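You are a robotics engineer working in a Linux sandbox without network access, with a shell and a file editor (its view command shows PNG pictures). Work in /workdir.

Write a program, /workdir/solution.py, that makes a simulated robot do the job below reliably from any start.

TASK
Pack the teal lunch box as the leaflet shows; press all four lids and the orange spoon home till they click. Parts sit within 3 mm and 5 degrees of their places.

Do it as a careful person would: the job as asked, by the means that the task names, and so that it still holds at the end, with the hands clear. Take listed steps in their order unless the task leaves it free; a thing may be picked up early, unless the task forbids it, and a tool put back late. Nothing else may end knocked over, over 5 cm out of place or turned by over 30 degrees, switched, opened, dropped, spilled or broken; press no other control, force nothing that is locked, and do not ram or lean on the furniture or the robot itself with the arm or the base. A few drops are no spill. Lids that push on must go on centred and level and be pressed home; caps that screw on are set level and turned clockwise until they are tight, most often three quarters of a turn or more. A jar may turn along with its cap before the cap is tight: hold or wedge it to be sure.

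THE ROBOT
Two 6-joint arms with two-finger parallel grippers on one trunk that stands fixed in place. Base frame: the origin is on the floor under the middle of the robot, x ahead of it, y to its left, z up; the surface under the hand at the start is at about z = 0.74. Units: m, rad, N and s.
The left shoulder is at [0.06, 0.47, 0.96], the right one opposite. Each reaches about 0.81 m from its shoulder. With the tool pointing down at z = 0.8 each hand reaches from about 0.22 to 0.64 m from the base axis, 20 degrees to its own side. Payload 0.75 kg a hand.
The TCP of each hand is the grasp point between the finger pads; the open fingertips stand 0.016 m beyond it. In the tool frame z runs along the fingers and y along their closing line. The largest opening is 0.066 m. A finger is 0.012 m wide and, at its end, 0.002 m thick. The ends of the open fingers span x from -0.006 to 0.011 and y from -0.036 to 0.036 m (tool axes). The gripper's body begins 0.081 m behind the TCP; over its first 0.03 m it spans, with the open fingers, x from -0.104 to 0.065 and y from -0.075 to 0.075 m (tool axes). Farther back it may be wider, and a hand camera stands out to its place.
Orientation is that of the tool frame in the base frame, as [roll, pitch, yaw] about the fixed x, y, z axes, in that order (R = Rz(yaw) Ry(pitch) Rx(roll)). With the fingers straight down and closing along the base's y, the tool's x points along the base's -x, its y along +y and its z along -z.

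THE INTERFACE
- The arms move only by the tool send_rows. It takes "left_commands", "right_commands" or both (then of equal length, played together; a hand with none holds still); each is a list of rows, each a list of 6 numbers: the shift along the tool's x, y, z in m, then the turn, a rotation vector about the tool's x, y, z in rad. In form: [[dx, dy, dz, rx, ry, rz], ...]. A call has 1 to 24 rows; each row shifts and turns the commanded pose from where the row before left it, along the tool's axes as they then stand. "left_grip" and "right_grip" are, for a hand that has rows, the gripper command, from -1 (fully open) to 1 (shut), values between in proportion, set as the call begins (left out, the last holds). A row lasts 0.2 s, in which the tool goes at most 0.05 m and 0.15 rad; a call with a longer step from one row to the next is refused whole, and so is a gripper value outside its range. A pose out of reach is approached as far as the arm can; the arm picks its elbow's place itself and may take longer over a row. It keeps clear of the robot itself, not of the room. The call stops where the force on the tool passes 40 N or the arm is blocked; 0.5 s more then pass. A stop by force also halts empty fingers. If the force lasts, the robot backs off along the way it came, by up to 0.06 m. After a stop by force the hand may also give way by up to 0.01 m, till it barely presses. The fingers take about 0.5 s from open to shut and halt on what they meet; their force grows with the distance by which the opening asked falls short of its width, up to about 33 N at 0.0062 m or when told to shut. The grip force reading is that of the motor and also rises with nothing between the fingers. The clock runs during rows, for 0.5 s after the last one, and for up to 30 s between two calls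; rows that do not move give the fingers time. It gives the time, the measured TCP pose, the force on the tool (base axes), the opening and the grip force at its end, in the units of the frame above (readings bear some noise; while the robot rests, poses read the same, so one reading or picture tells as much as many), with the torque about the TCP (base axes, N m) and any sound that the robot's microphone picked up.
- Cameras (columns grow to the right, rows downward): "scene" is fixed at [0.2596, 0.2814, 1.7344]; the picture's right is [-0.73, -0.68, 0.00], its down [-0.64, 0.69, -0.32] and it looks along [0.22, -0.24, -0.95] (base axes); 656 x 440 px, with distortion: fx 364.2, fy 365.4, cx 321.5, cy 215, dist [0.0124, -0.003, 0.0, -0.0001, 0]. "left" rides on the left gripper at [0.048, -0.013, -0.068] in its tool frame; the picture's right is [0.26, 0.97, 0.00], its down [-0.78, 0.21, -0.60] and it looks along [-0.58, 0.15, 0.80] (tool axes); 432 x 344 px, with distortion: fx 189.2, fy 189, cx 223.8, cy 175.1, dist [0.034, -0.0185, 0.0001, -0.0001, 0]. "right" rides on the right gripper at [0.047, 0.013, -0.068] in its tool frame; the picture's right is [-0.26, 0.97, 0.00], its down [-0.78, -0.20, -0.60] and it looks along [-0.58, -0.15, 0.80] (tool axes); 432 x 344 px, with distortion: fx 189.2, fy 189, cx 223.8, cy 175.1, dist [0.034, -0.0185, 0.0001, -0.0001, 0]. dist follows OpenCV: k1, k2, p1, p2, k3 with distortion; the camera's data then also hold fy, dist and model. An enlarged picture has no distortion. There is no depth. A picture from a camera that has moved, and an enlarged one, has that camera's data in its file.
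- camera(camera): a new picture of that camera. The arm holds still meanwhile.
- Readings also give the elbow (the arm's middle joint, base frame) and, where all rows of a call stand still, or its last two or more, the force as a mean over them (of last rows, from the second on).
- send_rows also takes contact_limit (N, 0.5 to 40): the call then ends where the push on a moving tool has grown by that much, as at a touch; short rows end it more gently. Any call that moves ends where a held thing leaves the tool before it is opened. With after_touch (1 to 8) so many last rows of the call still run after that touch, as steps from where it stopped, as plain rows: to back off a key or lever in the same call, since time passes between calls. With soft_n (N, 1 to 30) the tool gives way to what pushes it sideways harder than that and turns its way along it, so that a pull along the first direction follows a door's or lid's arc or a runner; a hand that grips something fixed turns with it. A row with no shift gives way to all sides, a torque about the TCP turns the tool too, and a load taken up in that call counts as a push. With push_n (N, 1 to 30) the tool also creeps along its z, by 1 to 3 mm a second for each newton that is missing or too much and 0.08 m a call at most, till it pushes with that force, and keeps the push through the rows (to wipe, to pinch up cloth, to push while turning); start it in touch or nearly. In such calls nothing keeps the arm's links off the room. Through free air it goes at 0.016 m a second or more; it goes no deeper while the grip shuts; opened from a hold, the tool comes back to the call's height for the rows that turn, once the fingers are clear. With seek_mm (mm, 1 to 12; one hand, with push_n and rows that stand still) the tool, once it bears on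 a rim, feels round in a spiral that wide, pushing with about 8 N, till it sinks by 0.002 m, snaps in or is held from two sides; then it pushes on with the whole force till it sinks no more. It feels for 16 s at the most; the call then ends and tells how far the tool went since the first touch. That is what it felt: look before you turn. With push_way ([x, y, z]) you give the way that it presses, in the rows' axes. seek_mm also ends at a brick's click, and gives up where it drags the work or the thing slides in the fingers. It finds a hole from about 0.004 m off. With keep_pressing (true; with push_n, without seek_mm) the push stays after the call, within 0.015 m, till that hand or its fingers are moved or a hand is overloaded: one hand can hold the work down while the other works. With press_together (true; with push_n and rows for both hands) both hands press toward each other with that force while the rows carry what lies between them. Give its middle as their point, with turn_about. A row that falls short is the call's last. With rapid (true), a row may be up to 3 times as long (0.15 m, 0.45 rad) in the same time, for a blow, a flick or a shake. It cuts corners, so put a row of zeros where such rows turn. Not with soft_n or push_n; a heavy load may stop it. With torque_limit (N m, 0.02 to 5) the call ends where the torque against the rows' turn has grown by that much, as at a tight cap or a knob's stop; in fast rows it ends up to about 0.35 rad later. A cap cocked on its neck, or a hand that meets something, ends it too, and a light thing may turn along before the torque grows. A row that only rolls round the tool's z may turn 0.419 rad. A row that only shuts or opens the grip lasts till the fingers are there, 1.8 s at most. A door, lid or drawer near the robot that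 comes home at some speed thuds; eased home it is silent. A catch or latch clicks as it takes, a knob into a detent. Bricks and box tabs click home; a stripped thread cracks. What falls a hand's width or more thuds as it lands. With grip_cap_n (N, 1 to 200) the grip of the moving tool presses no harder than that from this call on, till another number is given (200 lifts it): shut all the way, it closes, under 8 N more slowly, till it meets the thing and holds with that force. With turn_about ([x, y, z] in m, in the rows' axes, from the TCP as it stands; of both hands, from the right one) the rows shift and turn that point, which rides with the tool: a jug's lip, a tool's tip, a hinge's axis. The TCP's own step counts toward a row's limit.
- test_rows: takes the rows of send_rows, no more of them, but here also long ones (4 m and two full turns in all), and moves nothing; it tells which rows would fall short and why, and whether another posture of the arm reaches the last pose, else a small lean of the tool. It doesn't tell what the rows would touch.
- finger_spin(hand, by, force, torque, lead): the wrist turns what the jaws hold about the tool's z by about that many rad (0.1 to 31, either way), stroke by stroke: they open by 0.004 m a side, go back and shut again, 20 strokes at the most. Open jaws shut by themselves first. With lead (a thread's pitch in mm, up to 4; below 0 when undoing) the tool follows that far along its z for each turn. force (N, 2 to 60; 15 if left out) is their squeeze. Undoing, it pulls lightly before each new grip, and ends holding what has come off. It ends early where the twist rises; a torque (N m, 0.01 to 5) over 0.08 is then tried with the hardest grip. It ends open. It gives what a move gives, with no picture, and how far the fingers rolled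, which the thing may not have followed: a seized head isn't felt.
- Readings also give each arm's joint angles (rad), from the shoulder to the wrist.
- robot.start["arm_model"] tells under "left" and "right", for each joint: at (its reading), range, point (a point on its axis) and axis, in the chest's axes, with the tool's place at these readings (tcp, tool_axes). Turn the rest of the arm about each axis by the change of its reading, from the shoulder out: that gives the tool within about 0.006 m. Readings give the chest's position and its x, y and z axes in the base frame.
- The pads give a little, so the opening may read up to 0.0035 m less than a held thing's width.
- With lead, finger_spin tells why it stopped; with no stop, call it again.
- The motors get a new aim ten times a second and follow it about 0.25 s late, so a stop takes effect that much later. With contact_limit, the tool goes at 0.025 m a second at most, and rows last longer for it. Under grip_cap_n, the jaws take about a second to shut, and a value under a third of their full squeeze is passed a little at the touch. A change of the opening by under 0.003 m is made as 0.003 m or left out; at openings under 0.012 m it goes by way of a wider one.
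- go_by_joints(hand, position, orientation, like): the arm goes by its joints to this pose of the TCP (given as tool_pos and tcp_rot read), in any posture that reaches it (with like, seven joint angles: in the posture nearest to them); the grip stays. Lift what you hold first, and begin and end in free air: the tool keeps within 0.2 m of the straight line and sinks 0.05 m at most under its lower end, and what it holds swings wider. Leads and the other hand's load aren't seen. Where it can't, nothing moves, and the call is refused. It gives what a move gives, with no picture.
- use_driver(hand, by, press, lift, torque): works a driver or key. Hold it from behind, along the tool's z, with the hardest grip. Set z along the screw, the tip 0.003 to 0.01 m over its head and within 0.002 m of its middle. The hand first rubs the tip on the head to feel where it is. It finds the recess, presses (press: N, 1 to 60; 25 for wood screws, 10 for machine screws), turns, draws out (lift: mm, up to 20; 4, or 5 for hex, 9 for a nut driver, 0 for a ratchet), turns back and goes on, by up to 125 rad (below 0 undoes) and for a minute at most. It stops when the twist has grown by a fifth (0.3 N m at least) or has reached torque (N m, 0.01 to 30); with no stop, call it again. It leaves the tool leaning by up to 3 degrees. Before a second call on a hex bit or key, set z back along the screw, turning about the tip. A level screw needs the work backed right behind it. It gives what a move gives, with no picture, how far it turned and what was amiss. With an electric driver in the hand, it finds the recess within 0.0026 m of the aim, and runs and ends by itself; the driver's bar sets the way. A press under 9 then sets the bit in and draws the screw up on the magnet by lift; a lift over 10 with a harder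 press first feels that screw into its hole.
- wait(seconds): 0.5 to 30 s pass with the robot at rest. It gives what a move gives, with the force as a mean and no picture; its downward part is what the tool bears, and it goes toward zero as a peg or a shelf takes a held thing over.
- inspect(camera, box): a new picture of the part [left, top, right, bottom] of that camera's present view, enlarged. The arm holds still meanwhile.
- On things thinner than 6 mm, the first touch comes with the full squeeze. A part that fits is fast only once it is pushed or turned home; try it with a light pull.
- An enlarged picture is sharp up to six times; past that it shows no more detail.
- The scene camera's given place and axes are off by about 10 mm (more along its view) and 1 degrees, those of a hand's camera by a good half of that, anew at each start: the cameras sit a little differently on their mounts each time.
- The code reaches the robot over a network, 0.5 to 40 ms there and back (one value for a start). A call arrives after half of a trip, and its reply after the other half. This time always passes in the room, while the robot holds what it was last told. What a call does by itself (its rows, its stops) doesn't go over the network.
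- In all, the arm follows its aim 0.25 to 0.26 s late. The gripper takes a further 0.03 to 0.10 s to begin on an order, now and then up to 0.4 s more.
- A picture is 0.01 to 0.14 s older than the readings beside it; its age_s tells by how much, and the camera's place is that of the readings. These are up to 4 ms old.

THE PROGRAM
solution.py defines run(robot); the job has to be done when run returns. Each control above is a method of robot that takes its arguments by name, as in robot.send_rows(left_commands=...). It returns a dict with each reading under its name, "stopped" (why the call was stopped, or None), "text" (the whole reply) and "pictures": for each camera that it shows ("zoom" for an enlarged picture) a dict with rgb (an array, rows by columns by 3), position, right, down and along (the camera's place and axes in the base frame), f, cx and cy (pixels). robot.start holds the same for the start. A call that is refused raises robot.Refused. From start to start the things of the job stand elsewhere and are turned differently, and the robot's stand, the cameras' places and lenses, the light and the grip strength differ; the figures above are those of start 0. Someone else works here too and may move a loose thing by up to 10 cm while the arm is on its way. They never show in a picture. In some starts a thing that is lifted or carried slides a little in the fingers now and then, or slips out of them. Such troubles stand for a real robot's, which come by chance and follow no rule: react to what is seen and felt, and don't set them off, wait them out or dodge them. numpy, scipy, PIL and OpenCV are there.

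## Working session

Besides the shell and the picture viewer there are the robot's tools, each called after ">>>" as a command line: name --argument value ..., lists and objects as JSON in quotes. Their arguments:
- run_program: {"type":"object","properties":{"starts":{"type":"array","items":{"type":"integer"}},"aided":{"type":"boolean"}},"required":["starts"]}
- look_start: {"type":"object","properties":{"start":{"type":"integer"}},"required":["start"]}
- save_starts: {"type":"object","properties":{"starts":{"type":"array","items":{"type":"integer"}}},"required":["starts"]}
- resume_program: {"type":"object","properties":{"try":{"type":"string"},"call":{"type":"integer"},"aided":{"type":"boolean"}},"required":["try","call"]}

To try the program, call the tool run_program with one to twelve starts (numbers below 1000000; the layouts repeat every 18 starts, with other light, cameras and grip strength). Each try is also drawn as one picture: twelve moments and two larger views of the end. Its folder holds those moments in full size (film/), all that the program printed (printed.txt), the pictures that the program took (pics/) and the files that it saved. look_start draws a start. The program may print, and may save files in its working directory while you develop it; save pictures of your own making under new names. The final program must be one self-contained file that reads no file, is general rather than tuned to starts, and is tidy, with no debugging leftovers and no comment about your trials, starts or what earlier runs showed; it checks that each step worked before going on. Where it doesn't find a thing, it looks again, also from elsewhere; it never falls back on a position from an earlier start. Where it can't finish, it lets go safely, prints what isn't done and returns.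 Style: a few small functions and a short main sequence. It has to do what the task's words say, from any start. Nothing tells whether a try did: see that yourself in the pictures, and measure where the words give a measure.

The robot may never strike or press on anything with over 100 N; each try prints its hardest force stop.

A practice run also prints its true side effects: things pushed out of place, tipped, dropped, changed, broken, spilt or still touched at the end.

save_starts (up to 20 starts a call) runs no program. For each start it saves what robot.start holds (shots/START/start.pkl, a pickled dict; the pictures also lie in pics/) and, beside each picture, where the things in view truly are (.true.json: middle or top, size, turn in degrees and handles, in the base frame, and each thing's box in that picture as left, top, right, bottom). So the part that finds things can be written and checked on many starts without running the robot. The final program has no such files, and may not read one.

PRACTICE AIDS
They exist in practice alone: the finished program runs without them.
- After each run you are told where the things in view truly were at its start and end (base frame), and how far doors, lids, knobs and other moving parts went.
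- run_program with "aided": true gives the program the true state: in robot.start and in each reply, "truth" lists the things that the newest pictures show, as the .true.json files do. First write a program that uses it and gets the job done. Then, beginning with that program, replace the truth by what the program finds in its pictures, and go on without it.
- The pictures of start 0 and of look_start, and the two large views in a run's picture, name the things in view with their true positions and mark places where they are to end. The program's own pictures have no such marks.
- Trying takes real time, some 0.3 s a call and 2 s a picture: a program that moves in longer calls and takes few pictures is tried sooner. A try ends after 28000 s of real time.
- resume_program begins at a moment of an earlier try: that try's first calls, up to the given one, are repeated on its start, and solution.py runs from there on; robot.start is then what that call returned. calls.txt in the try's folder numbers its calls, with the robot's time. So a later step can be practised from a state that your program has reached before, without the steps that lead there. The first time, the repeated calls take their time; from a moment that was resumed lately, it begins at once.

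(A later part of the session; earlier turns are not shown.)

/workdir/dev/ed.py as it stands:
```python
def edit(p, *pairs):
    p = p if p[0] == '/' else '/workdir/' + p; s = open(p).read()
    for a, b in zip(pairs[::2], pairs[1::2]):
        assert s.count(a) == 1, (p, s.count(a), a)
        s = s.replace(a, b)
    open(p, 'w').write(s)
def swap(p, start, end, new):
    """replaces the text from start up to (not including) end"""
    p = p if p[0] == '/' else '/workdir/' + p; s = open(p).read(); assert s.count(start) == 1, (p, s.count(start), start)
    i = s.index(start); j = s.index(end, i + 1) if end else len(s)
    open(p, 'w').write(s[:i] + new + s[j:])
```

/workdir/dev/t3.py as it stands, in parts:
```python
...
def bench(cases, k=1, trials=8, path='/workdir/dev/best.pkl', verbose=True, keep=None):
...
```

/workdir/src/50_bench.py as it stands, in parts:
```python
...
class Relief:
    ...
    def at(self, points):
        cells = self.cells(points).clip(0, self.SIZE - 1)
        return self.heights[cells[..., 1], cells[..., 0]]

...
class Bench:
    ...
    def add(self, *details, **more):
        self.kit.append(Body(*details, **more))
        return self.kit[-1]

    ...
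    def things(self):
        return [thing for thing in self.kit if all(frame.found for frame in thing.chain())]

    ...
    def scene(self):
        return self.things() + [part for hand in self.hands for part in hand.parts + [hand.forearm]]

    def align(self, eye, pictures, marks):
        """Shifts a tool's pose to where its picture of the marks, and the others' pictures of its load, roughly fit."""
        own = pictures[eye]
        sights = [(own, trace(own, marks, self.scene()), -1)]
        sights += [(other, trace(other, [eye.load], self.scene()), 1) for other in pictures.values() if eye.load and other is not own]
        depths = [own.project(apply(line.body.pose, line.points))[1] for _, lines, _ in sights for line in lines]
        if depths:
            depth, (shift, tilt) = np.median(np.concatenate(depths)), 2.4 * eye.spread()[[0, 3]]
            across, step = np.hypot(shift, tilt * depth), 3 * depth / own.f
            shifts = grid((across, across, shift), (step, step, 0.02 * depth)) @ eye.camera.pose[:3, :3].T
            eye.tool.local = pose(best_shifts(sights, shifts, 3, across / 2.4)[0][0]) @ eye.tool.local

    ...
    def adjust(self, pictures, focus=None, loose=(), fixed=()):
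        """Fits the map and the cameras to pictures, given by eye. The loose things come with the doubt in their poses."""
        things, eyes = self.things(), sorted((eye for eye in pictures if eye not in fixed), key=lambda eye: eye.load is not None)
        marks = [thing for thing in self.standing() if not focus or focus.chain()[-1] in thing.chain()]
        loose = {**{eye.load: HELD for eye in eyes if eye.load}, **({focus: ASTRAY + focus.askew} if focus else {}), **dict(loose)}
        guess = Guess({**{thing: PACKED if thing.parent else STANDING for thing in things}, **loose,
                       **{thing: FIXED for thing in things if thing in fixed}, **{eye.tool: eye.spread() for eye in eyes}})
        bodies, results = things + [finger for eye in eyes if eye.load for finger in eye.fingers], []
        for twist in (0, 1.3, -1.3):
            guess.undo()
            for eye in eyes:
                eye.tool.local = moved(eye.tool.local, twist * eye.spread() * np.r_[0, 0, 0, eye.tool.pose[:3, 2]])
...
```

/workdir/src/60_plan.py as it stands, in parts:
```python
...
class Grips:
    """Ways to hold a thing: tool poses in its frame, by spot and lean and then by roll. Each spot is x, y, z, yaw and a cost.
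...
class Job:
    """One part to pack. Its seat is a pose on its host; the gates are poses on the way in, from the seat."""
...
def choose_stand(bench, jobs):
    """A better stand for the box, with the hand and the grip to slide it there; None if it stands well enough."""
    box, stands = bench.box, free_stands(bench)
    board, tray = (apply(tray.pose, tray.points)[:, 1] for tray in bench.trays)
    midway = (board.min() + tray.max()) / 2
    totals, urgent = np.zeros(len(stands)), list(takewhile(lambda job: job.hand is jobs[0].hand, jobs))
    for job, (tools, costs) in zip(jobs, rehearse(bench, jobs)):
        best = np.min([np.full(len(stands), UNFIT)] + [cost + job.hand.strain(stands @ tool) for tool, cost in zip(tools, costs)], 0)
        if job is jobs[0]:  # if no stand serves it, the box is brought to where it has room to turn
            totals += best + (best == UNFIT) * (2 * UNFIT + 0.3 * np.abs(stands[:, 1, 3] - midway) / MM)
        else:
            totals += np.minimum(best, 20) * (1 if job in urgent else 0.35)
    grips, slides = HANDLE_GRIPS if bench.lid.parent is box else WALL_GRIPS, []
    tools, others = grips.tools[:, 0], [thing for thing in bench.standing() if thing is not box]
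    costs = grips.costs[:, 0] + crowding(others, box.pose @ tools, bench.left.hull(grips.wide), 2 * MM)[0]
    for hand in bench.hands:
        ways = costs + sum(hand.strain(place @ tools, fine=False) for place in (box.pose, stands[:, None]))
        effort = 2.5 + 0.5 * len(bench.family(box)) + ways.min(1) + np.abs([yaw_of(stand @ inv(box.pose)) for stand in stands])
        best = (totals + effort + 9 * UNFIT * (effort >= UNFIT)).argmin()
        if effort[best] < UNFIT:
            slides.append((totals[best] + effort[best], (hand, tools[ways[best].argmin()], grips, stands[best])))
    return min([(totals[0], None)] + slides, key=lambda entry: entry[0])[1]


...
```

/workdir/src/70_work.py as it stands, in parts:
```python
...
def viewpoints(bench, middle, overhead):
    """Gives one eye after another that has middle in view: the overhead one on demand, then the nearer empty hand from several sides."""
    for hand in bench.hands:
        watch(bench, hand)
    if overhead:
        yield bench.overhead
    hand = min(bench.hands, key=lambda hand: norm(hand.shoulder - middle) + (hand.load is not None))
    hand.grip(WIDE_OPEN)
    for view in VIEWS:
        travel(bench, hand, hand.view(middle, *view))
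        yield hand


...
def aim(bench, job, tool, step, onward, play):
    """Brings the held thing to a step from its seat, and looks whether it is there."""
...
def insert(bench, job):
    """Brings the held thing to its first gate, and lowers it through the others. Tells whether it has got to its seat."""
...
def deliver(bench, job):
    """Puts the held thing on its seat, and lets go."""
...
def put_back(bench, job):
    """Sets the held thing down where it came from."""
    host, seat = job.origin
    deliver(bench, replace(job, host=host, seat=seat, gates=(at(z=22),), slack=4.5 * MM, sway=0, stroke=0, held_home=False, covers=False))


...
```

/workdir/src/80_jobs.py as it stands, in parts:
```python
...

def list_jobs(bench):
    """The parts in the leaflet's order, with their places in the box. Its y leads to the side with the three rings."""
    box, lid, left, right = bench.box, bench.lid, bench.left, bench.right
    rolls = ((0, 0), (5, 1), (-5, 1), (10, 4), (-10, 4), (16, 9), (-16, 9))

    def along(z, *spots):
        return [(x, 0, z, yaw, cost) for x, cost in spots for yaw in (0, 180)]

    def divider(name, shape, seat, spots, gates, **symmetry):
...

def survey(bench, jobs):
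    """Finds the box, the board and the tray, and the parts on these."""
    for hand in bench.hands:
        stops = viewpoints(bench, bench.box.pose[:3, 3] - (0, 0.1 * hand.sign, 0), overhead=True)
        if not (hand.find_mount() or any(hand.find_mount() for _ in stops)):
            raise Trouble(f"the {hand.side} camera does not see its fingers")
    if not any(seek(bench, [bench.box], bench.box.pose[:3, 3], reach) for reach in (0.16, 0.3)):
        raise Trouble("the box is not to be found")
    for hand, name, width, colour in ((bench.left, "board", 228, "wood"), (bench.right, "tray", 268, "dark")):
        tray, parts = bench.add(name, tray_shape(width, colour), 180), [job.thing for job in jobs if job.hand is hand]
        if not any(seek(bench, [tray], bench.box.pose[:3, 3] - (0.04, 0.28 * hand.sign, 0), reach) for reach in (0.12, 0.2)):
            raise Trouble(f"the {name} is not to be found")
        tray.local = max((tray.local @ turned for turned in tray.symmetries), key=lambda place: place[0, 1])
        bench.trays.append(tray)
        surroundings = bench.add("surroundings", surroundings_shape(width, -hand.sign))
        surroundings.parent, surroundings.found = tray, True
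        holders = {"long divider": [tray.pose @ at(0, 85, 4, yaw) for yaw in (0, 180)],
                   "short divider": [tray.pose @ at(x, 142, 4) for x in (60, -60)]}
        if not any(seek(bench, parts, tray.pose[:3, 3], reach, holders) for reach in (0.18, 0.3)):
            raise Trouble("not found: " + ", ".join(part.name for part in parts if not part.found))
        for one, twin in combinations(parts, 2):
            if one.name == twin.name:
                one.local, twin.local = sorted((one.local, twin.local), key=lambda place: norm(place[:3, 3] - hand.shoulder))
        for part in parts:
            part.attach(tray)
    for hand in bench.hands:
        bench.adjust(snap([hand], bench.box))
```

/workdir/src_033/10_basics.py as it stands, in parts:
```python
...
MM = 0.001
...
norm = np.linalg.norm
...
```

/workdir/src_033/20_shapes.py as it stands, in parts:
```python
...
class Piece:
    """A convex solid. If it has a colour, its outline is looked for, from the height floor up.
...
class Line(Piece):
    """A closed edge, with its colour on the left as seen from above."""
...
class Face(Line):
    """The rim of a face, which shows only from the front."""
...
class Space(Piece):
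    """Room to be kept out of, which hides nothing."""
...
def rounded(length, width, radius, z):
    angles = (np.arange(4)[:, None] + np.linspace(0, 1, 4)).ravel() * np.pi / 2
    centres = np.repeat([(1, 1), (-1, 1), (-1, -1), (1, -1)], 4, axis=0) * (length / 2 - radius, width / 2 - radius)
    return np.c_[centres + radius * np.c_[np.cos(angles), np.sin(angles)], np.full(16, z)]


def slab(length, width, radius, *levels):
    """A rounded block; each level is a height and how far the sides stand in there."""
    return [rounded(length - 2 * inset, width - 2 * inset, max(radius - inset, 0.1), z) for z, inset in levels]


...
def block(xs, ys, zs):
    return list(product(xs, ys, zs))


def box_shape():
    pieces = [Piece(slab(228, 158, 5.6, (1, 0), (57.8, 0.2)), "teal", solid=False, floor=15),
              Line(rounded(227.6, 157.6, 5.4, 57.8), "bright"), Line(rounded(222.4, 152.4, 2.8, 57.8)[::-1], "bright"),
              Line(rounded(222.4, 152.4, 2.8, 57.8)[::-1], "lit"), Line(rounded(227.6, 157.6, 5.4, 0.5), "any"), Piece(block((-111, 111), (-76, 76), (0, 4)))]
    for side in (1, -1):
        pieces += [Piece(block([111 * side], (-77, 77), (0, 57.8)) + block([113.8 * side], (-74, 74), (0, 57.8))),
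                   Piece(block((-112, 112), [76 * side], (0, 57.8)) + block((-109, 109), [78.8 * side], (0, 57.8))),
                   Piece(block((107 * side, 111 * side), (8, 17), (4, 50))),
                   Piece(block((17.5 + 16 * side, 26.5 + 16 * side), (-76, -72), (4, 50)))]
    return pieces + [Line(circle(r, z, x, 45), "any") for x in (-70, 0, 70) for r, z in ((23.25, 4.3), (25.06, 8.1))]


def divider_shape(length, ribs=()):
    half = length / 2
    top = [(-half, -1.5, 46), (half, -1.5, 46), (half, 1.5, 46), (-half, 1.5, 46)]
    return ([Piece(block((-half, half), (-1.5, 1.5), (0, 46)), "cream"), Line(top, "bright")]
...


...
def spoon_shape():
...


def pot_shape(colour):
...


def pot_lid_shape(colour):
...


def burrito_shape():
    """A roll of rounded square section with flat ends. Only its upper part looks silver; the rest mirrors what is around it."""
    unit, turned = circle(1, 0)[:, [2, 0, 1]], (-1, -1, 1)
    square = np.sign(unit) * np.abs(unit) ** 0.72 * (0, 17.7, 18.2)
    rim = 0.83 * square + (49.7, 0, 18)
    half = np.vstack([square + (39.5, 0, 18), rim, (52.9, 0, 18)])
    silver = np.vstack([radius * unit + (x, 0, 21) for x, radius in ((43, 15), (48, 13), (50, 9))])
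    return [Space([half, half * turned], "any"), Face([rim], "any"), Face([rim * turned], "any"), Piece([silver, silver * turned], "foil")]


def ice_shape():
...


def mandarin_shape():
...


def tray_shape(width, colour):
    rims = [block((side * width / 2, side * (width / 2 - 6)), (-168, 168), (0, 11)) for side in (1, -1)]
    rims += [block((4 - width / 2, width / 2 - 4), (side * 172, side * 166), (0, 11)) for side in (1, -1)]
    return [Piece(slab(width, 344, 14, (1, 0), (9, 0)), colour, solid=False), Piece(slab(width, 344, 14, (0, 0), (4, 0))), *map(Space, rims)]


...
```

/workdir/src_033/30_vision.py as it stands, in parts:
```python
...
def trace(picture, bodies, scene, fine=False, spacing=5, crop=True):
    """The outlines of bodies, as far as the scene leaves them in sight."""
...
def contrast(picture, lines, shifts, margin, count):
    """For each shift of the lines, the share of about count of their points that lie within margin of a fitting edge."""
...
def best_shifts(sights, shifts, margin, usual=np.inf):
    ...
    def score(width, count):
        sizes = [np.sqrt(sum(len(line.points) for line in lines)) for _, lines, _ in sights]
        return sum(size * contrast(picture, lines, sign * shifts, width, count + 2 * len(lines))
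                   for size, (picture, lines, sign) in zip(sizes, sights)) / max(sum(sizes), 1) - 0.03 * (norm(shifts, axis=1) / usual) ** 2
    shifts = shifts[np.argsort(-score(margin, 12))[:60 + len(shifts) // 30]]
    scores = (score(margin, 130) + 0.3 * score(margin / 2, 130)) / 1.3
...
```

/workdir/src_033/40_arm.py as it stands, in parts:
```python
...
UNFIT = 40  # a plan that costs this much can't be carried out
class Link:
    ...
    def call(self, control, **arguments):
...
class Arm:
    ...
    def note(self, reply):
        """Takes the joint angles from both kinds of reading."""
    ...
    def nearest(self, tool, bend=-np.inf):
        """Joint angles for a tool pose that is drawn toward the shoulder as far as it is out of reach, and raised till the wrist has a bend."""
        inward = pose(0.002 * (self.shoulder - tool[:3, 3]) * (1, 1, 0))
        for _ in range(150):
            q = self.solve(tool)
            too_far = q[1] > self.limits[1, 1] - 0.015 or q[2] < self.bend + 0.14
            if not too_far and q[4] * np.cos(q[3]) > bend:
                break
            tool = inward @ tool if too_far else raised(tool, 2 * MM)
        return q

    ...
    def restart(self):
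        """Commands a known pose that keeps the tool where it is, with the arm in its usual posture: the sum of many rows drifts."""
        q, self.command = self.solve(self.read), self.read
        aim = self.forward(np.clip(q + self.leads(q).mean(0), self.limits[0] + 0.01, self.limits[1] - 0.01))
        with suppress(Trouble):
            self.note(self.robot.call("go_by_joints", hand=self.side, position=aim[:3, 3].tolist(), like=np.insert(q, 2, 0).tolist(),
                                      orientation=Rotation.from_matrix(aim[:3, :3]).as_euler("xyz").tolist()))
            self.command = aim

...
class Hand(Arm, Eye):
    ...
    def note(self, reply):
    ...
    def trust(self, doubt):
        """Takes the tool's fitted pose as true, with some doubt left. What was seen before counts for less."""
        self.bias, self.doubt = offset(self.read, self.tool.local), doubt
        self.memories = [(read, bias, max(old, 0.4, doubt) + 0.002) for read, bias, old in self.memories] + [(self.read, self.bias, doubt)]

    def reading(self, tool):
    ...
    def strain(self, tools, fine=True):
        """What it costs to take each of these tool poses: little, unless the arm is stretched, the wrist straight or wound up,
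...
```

```bash
cd /workdir && cp -r src src_035pre && ./p <<'EOF'
from ed import *
edit('/workdir/src/20_shapes.py',
'''              Line(rounded(222.4, 152.4, 2.8, 57.8)[::-1], "lit"), Line(rounded(227.6, 157.6, 5.4, 0.5), "any"), Piece(block((-111, 111), (-76, 76), (0, 4)))]''',
'''              Line(rounded(222.4, 152.4, 2.8, 57.8)[::-1], "lit"), Line(rounded(227.6, 157.6, 5.4, 0.5), "any"),
              Piece(block((-111, 111), (-76, 76), (0, 4)))]''',
'''    return [Space([half, half * turned], "any"), Face([rim], "any"), Face([rim * turned], "any"), Piece([silver, silver * turned], "foil")]''',
'''    return [Space([half, half * turned], "any"), Face([rim], "any"), Face([rim * turned], "any"),
            Piece([silver, silver * turned], "foil")]''',
'''    return [Piece(slab(width, 344, 14, (1, 0), (9, 0)), colour, solid=False), Piece(slab(width, 344, 14, (0, 0), (4, 0))), *map(Space, rims)]''',
'''    side, floor = slab(width, 344, 14, (1, 0), (9, 0)), slab(width, 344, 14, (0, 0), (4, 0))
    return [Piece(side, colour, solid=False), Piece(floor), *map(Space, rims)]''')
edit('/workdir/src/30_vision.py',
'''        return sum(size * contrast(picture, lines, sign * shifts, width, count + 2 * len(lines))
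                   for size, (picture, lines, sign) in zip(sizes, sights)) / max(sum(sizes), 1) - 0.03 * (norm(shifts, axis=1) / usual) ** 2
''',
'''        shares = sum(size * contrast(picture, lines, sign * shifts, width, count + 2 * len(lines))
                     for size, (picture, lines, sign) in zip(sizes, sights))
        return shares / max(sum(sizes), 1) - 0.03 * (norm(shifts, axis=1) / usual) ** 2
''')
edit('/workdir/src/40_arm.py',
'''        """Joint angles for a tool pose that is drawn toward the shoulder as far as it is out of reach, and raised till the wrist has a bend."""''',
'''        """Joint angles for a tool pose, which is drawn in as far as it is out of reach and raised till the wrist has a bend."""''',
'''            self.note(self.robot.call("go_by_joints", hand=self.side, position=aim[:3, 3].tolist(), like=np.insert(q, 2, 0).tolist(),
                                      orientation=Rotation.from_matrix(aim[:3, :3]).as_euler("xyz").tolist()))''',
'''            self.note(self.robot.call("go_by_joints", hand=self.side, like=np.insert(q, 2, 0).tolist(), position=aim[:3, 3].tolist(),
                                      orientation=Rotation.from_matrix(aim[:3, :3]).as_euler("xyz").tolist()))''',
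'''        self.memories = [(read, bias, max(old, 0.4, doubt) + 0.002) for read, bias, old in self.memories] + [(self.read, self.bias, doubt)]''',
'''        self.memories = [(read, bias, max(old, 0.4, doubt) + 0.002) for read, bias, old in self.memories]
        self.memories.append((self.read, self.bias, doubt))''')
edit('/workdir/src/40_arm.py',
'''        with suppress(Trouble):
            self.note(self.robot.call("go_by_joints", hand=self.side, like=np.insert(q, 2, 0).tolist(), position=aim[:3, 3].tolist(),
                                      orientation=Rotation.from_matrix(aim[:3, :3]).as_euler("xyz").tolist()))''',
'''        angles, posture = Rotation.from_matrix(aim[:3, :3]).as_euler("xyz").tolist(), np.insert(q, 2, 0).tolist()
        with suppress(Trouble):
            self.note(self.robot.call("go_by_joints", hand=self.side, position=aim[:3, 3].tolist(), orientation=angles, like=posture))''')
edit('/workdir/src/40_arm.py',
'''        angles, posture = Rotation.from_matrix(aim[:3, :3]).as_euler("xyz").tolist(), np.insert(q, 2, 0).tolist()
        with suppress(Trouble):
            self.note(self.robot.call("go_by_joints", hand=self.side, position=aim[:3, 3].tolist(), orientation=angles, like=posture))''',
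'''        goal = {"position": aim[:3, 3].tolist(), "orientation": Rotation.from_matrix(aim[:3, :3]).as_euler("xyz").tolist()}
        with suppress(Trouble):
            self.note(self.robot.call("go_by_joints", hand=self.side, like=np.insert(q, 2, 0).tolist(), **goal))''')
edit('/workdir/src/50_bench.py',
'''        things, eyes = self.things(), sorted((eye for eye in pictures if eye not in fixed), key=lambda eye: eye.load is not None)
''','''        things, eyes = self.things(), sorted((eye for eye in pictures if eye not in fixed), key=lambda eye: bool(eye.load))
''',
'''        sights += [(other, trace(other, [eye.load], self.scene()), 1) for other in pictures.values() if eye.load and other is not own]
''','''        others = [picture for picture in pictures.values() if eye.load and picture is not own]
        sights += [(other, trace(other, [eye.load], self.scene()), 1) for other in others]
''')
edit('/workdir/src/60_plan.py',
'''        best = np.min([np.full(len(stands), UNFIT)] + [cost + job.hand.strain(stands @ tool) for tool, cost in zip(tools, costs)], 0)
''','''        ways = [cost + job.hand.strain(stands @ tool) for tool, cost in zip(tools, costs)]
        best = np.min(ways + [np.full(len(stands), UNFIT)], axis=0)
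''')
edit('/workdir/src/70_work.py',
'''    """Gives one eye after another that has middle in view: the overhead one on demand, then the nearer empty hand from several sides."""''',
'''    """Gives eyes that have middle in view: the overhead one on demand, then the nearer empty hand from several sides."""''',
'''    deliver(bench, replace(job, host=host, seat=seat, gates=(at(z=22),), slack=4.5 * MM, sway=0, stroke=0, held_home=False, covers=False))''',
'''    plain = dict(gates=(at(z=22),), slack=4.5 * MM, sway=0, stroke=0, held_home=False, covers=False)
    deliver(bench, replace(job, host=host, seat=seat, **plain))''')
swap('/workdir/src/80_jobs.py', 'def list_jobs(bench):', 'def survey(', '''ROLLS = ((0, 0), (5, 1), (-5, 1), (10, 4), (-10, 4), (16, 9), (-16, 9))  # of a grip, in degrees, with their costs


def along(z, *spots):
    """Spots to grip along a thing, from either side; each is given as x and a cost."""
    return [(x, 0, z, yaw, cost) for x, cost in spots for yaw in (0, 180)]


def divider_jobs(bench):
    def job(thing, seat, spots, gates):
        grips = Grips(3, along(30, *spots), (0, 12, 24, 35, 43, 51), ROLLS)
        return Job(thing, bench.right, bench.box, seat, grips, gates, play=0.8 * MM, drop=15 * MM, sway=2.2 * MM)

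    long = bench.add("long divider", divider_shape(221, (3, 9, 35, 41)), ends=2, thin=True)
    gates = (*(at(x, 0, z, tilt=2) for x, z in ((-2.2, 61), (-1.8, 56), (1.2, 49), (0.8, 39))), at(z=29))
    jobs = [job(long, at(0, 12.5, 4.3), ((-20, 0), (-55, 0.8), (65, 1)), gates)]
    gates = tuple(at(x, 0, z) for x, z in ((2, 56), (2, 50), (-1, 49), (0, 36), (0, 27)))
    for x in (6, 38):
        short = bench.add("short divider", divider_shape(86), 180, thin=True)
        jobs.append(job(short, at(x, -32.5, 4.3, 90), ((0, 0), (16, 0.5), (-16, 0.5), (30, 1.5), (-30, 1.5)), gates))
    return jobs


def pot_jobs(bench):
    pots = {colour: bench.add(f"{colour} {filling} pot", pot_shape(colour), 15)
            for colour, filling in (("green", "guacamole"), ("red", "salsa"), ("yellow", "queso"))}
    jobs = [Job(pot, bench.left, bench.box, at(x, 45, 4.3), Grips(48.5, [(0, 0, 25, 0, 0)]), (at(z=12),), drop=4 * MM)
            for pot, x in zip(pots.values(), (-70, 0, 70))]
    for colour, pot in pots.items():
        lid, grips = bench.add(f"{colour} pot lid", pot_lid_shape(colour), 15), Grips(57, [(0, 0, 2.5, 0, 0)])
        jobs.append(Job(lid, bench.left, pot, at(z=32), grips, (at(z=24),), play=0.8 * MM, stroke=4 * MM))
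    return jobs


def food_jobs(bench):
    def job(thing, seat, grips, gates, **more):
        return Job(thing, bench.left, bench.box, seat, grips, gates, slack=2.3 * MM, soft=True, **more)

    grips = Grips(36, [(x, 0, 18, 0, abs(x) / 3) for x in (0, -12, 12)])
    jobs = [job(bench.add("foil burrito", burrito_shape(), 180), at(-53.2, y, 4.3), grips, (),
                play=0.7 * MM, drop=40 * MM, squeeze=5, rocks=True) for y in (-54.3, -10.8)]
    ice, mandarin = bench.add("blue ice pack", ice_shape(), 180), bench.add("mandarin", mandarin_shape(), 15)
    return jobs + [job(ice, at(22, -32.5, 4.3, 90), Grips(20, [(0, 0, 37, 0, 0)]), (at(z=50),), drop=10 * MM),
                   job(mandarin, at(75.2, -32.5, 4.3), Grips(50, [(0, 0, 14, 0, 0)]), (at(z=56),), drop=10 * MM, squeeze=5)]


def closing_jobs(bench):
    spoon = bench.add("orange spoon", spoon_shape())
    lid_grips = Grips(16, along(12, (0, 0), (15, 1), (-15, 1)), rolls=ROLLS[:3])
    spoon_grips = Grips(12, along(3, (-20, 0), (-10, 0.5), (-30, 0.5)), rolls=ROLLS[:3])
    return [Job(bench.lid, bench.right, bench.box, at(z=52), lid_grips, (at(z=9),),
                play=0.6 * MM, slack=1.6 * MM, stroke=1 * MM, held_home=True, covers=True),
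            Job(spoon, bench.right, bench.lid, at(21.2, -50, 9), spoon_grips, (at(z=13),),
                play=0.7 * MM, slack=2.2 * MM, stroke=9 * MM, held_home=True)]


def list_jobs(bench):
    """The parts in the leaflet's order, with their places in the box. Its y leads to the side with the three rings."""
    return divider_jobs(bench) + pot_jobs(bench) + food_jobs(bench) + closing_jobs(bench)


''')
EOF
sed -n 60,80p src/80_jobs.py; awk 'length > 132 {print FILENAME":"FNR": "length}' src/*.py; cat dev/ed.py
```

```text
def list_jobs(bench):
    """The parts in the leaflet's order, with their places in the box. Its y leads to the side with the three rings."""
    return divider_jobs(bench) + pot_jobs(bench) + food_jobs(bench) + closing_jobs(bench)


def survey(bench, jobs):
    """Finds the box, the board and the tray, and the parts on these."""
    for hand in bench.hands:
        stops = viewpoints(bench, bench.box.pose[:3, 3] - (0, 0.1 * hand.sign, 0), overhead=True)
        if not (hand.find_mount() or any(hand.find_mount() for _ in stops)):
            raise Trouble(f"the {hand.side} camera does not see its fingers")
    if not any(seek(bench, [bench.box], bench.box.pose[:3, 3], reach) for reach in (0.16, 0.3)):
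        raise Trouble("the box is not to be found")
    for hand, name, width, colour in ((bench.left, "board", 228, "wood"), (bench.right, "tray", 268, "dark")):
        tray, parts = bench.add(name, tray_shape(width, colour), 180), [job.thing for job in jobs if job.hand is hand]
        if not any(seek(bench, [tray], bench.box.pose[:3, 3] - (0.04, 0.28 * hand.sign, 0), reach) for reach in (0.12, 0.2)):
            raise Trouble(f"the {name} is not to be found")
        tray.local = max((tray.local @ turned for turned in tray.symmetries), key=lambda place: place[0, 1])
        bench.trays.append(tray)
        surroundings = bench.add("surroundings", surroundings_shape(width, -hand.sign))
def edit(p, *pairs):
    p = p if p[0] == '/' else '/workdir/' + p; s = open(p).read()
    for a, b in zip(pairs[::2], pairs[1::2]):
        assert s.count(a) == 1, (p, s.count(a), a)
        s = s.replace(a, b)
    open(p, 'w').write(s)
def swap(p, start, end, new):
    """replaces the text from start up to (not including) end"""
    p = p if p[0] == '/' else '/workdir/' + p; s = open(p).read(); assert s.count(start) == 1, (p, s.count(start), start)
    i = s.index(start); j = s.index(end, i + 1) if end else len(s)
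    open(p, 'w').write(s[:i] + new + s[j:])
```

```bash
cd /workdir && ./mk dev/none.py && cp -r src src_035
```

```text
(no output)
```

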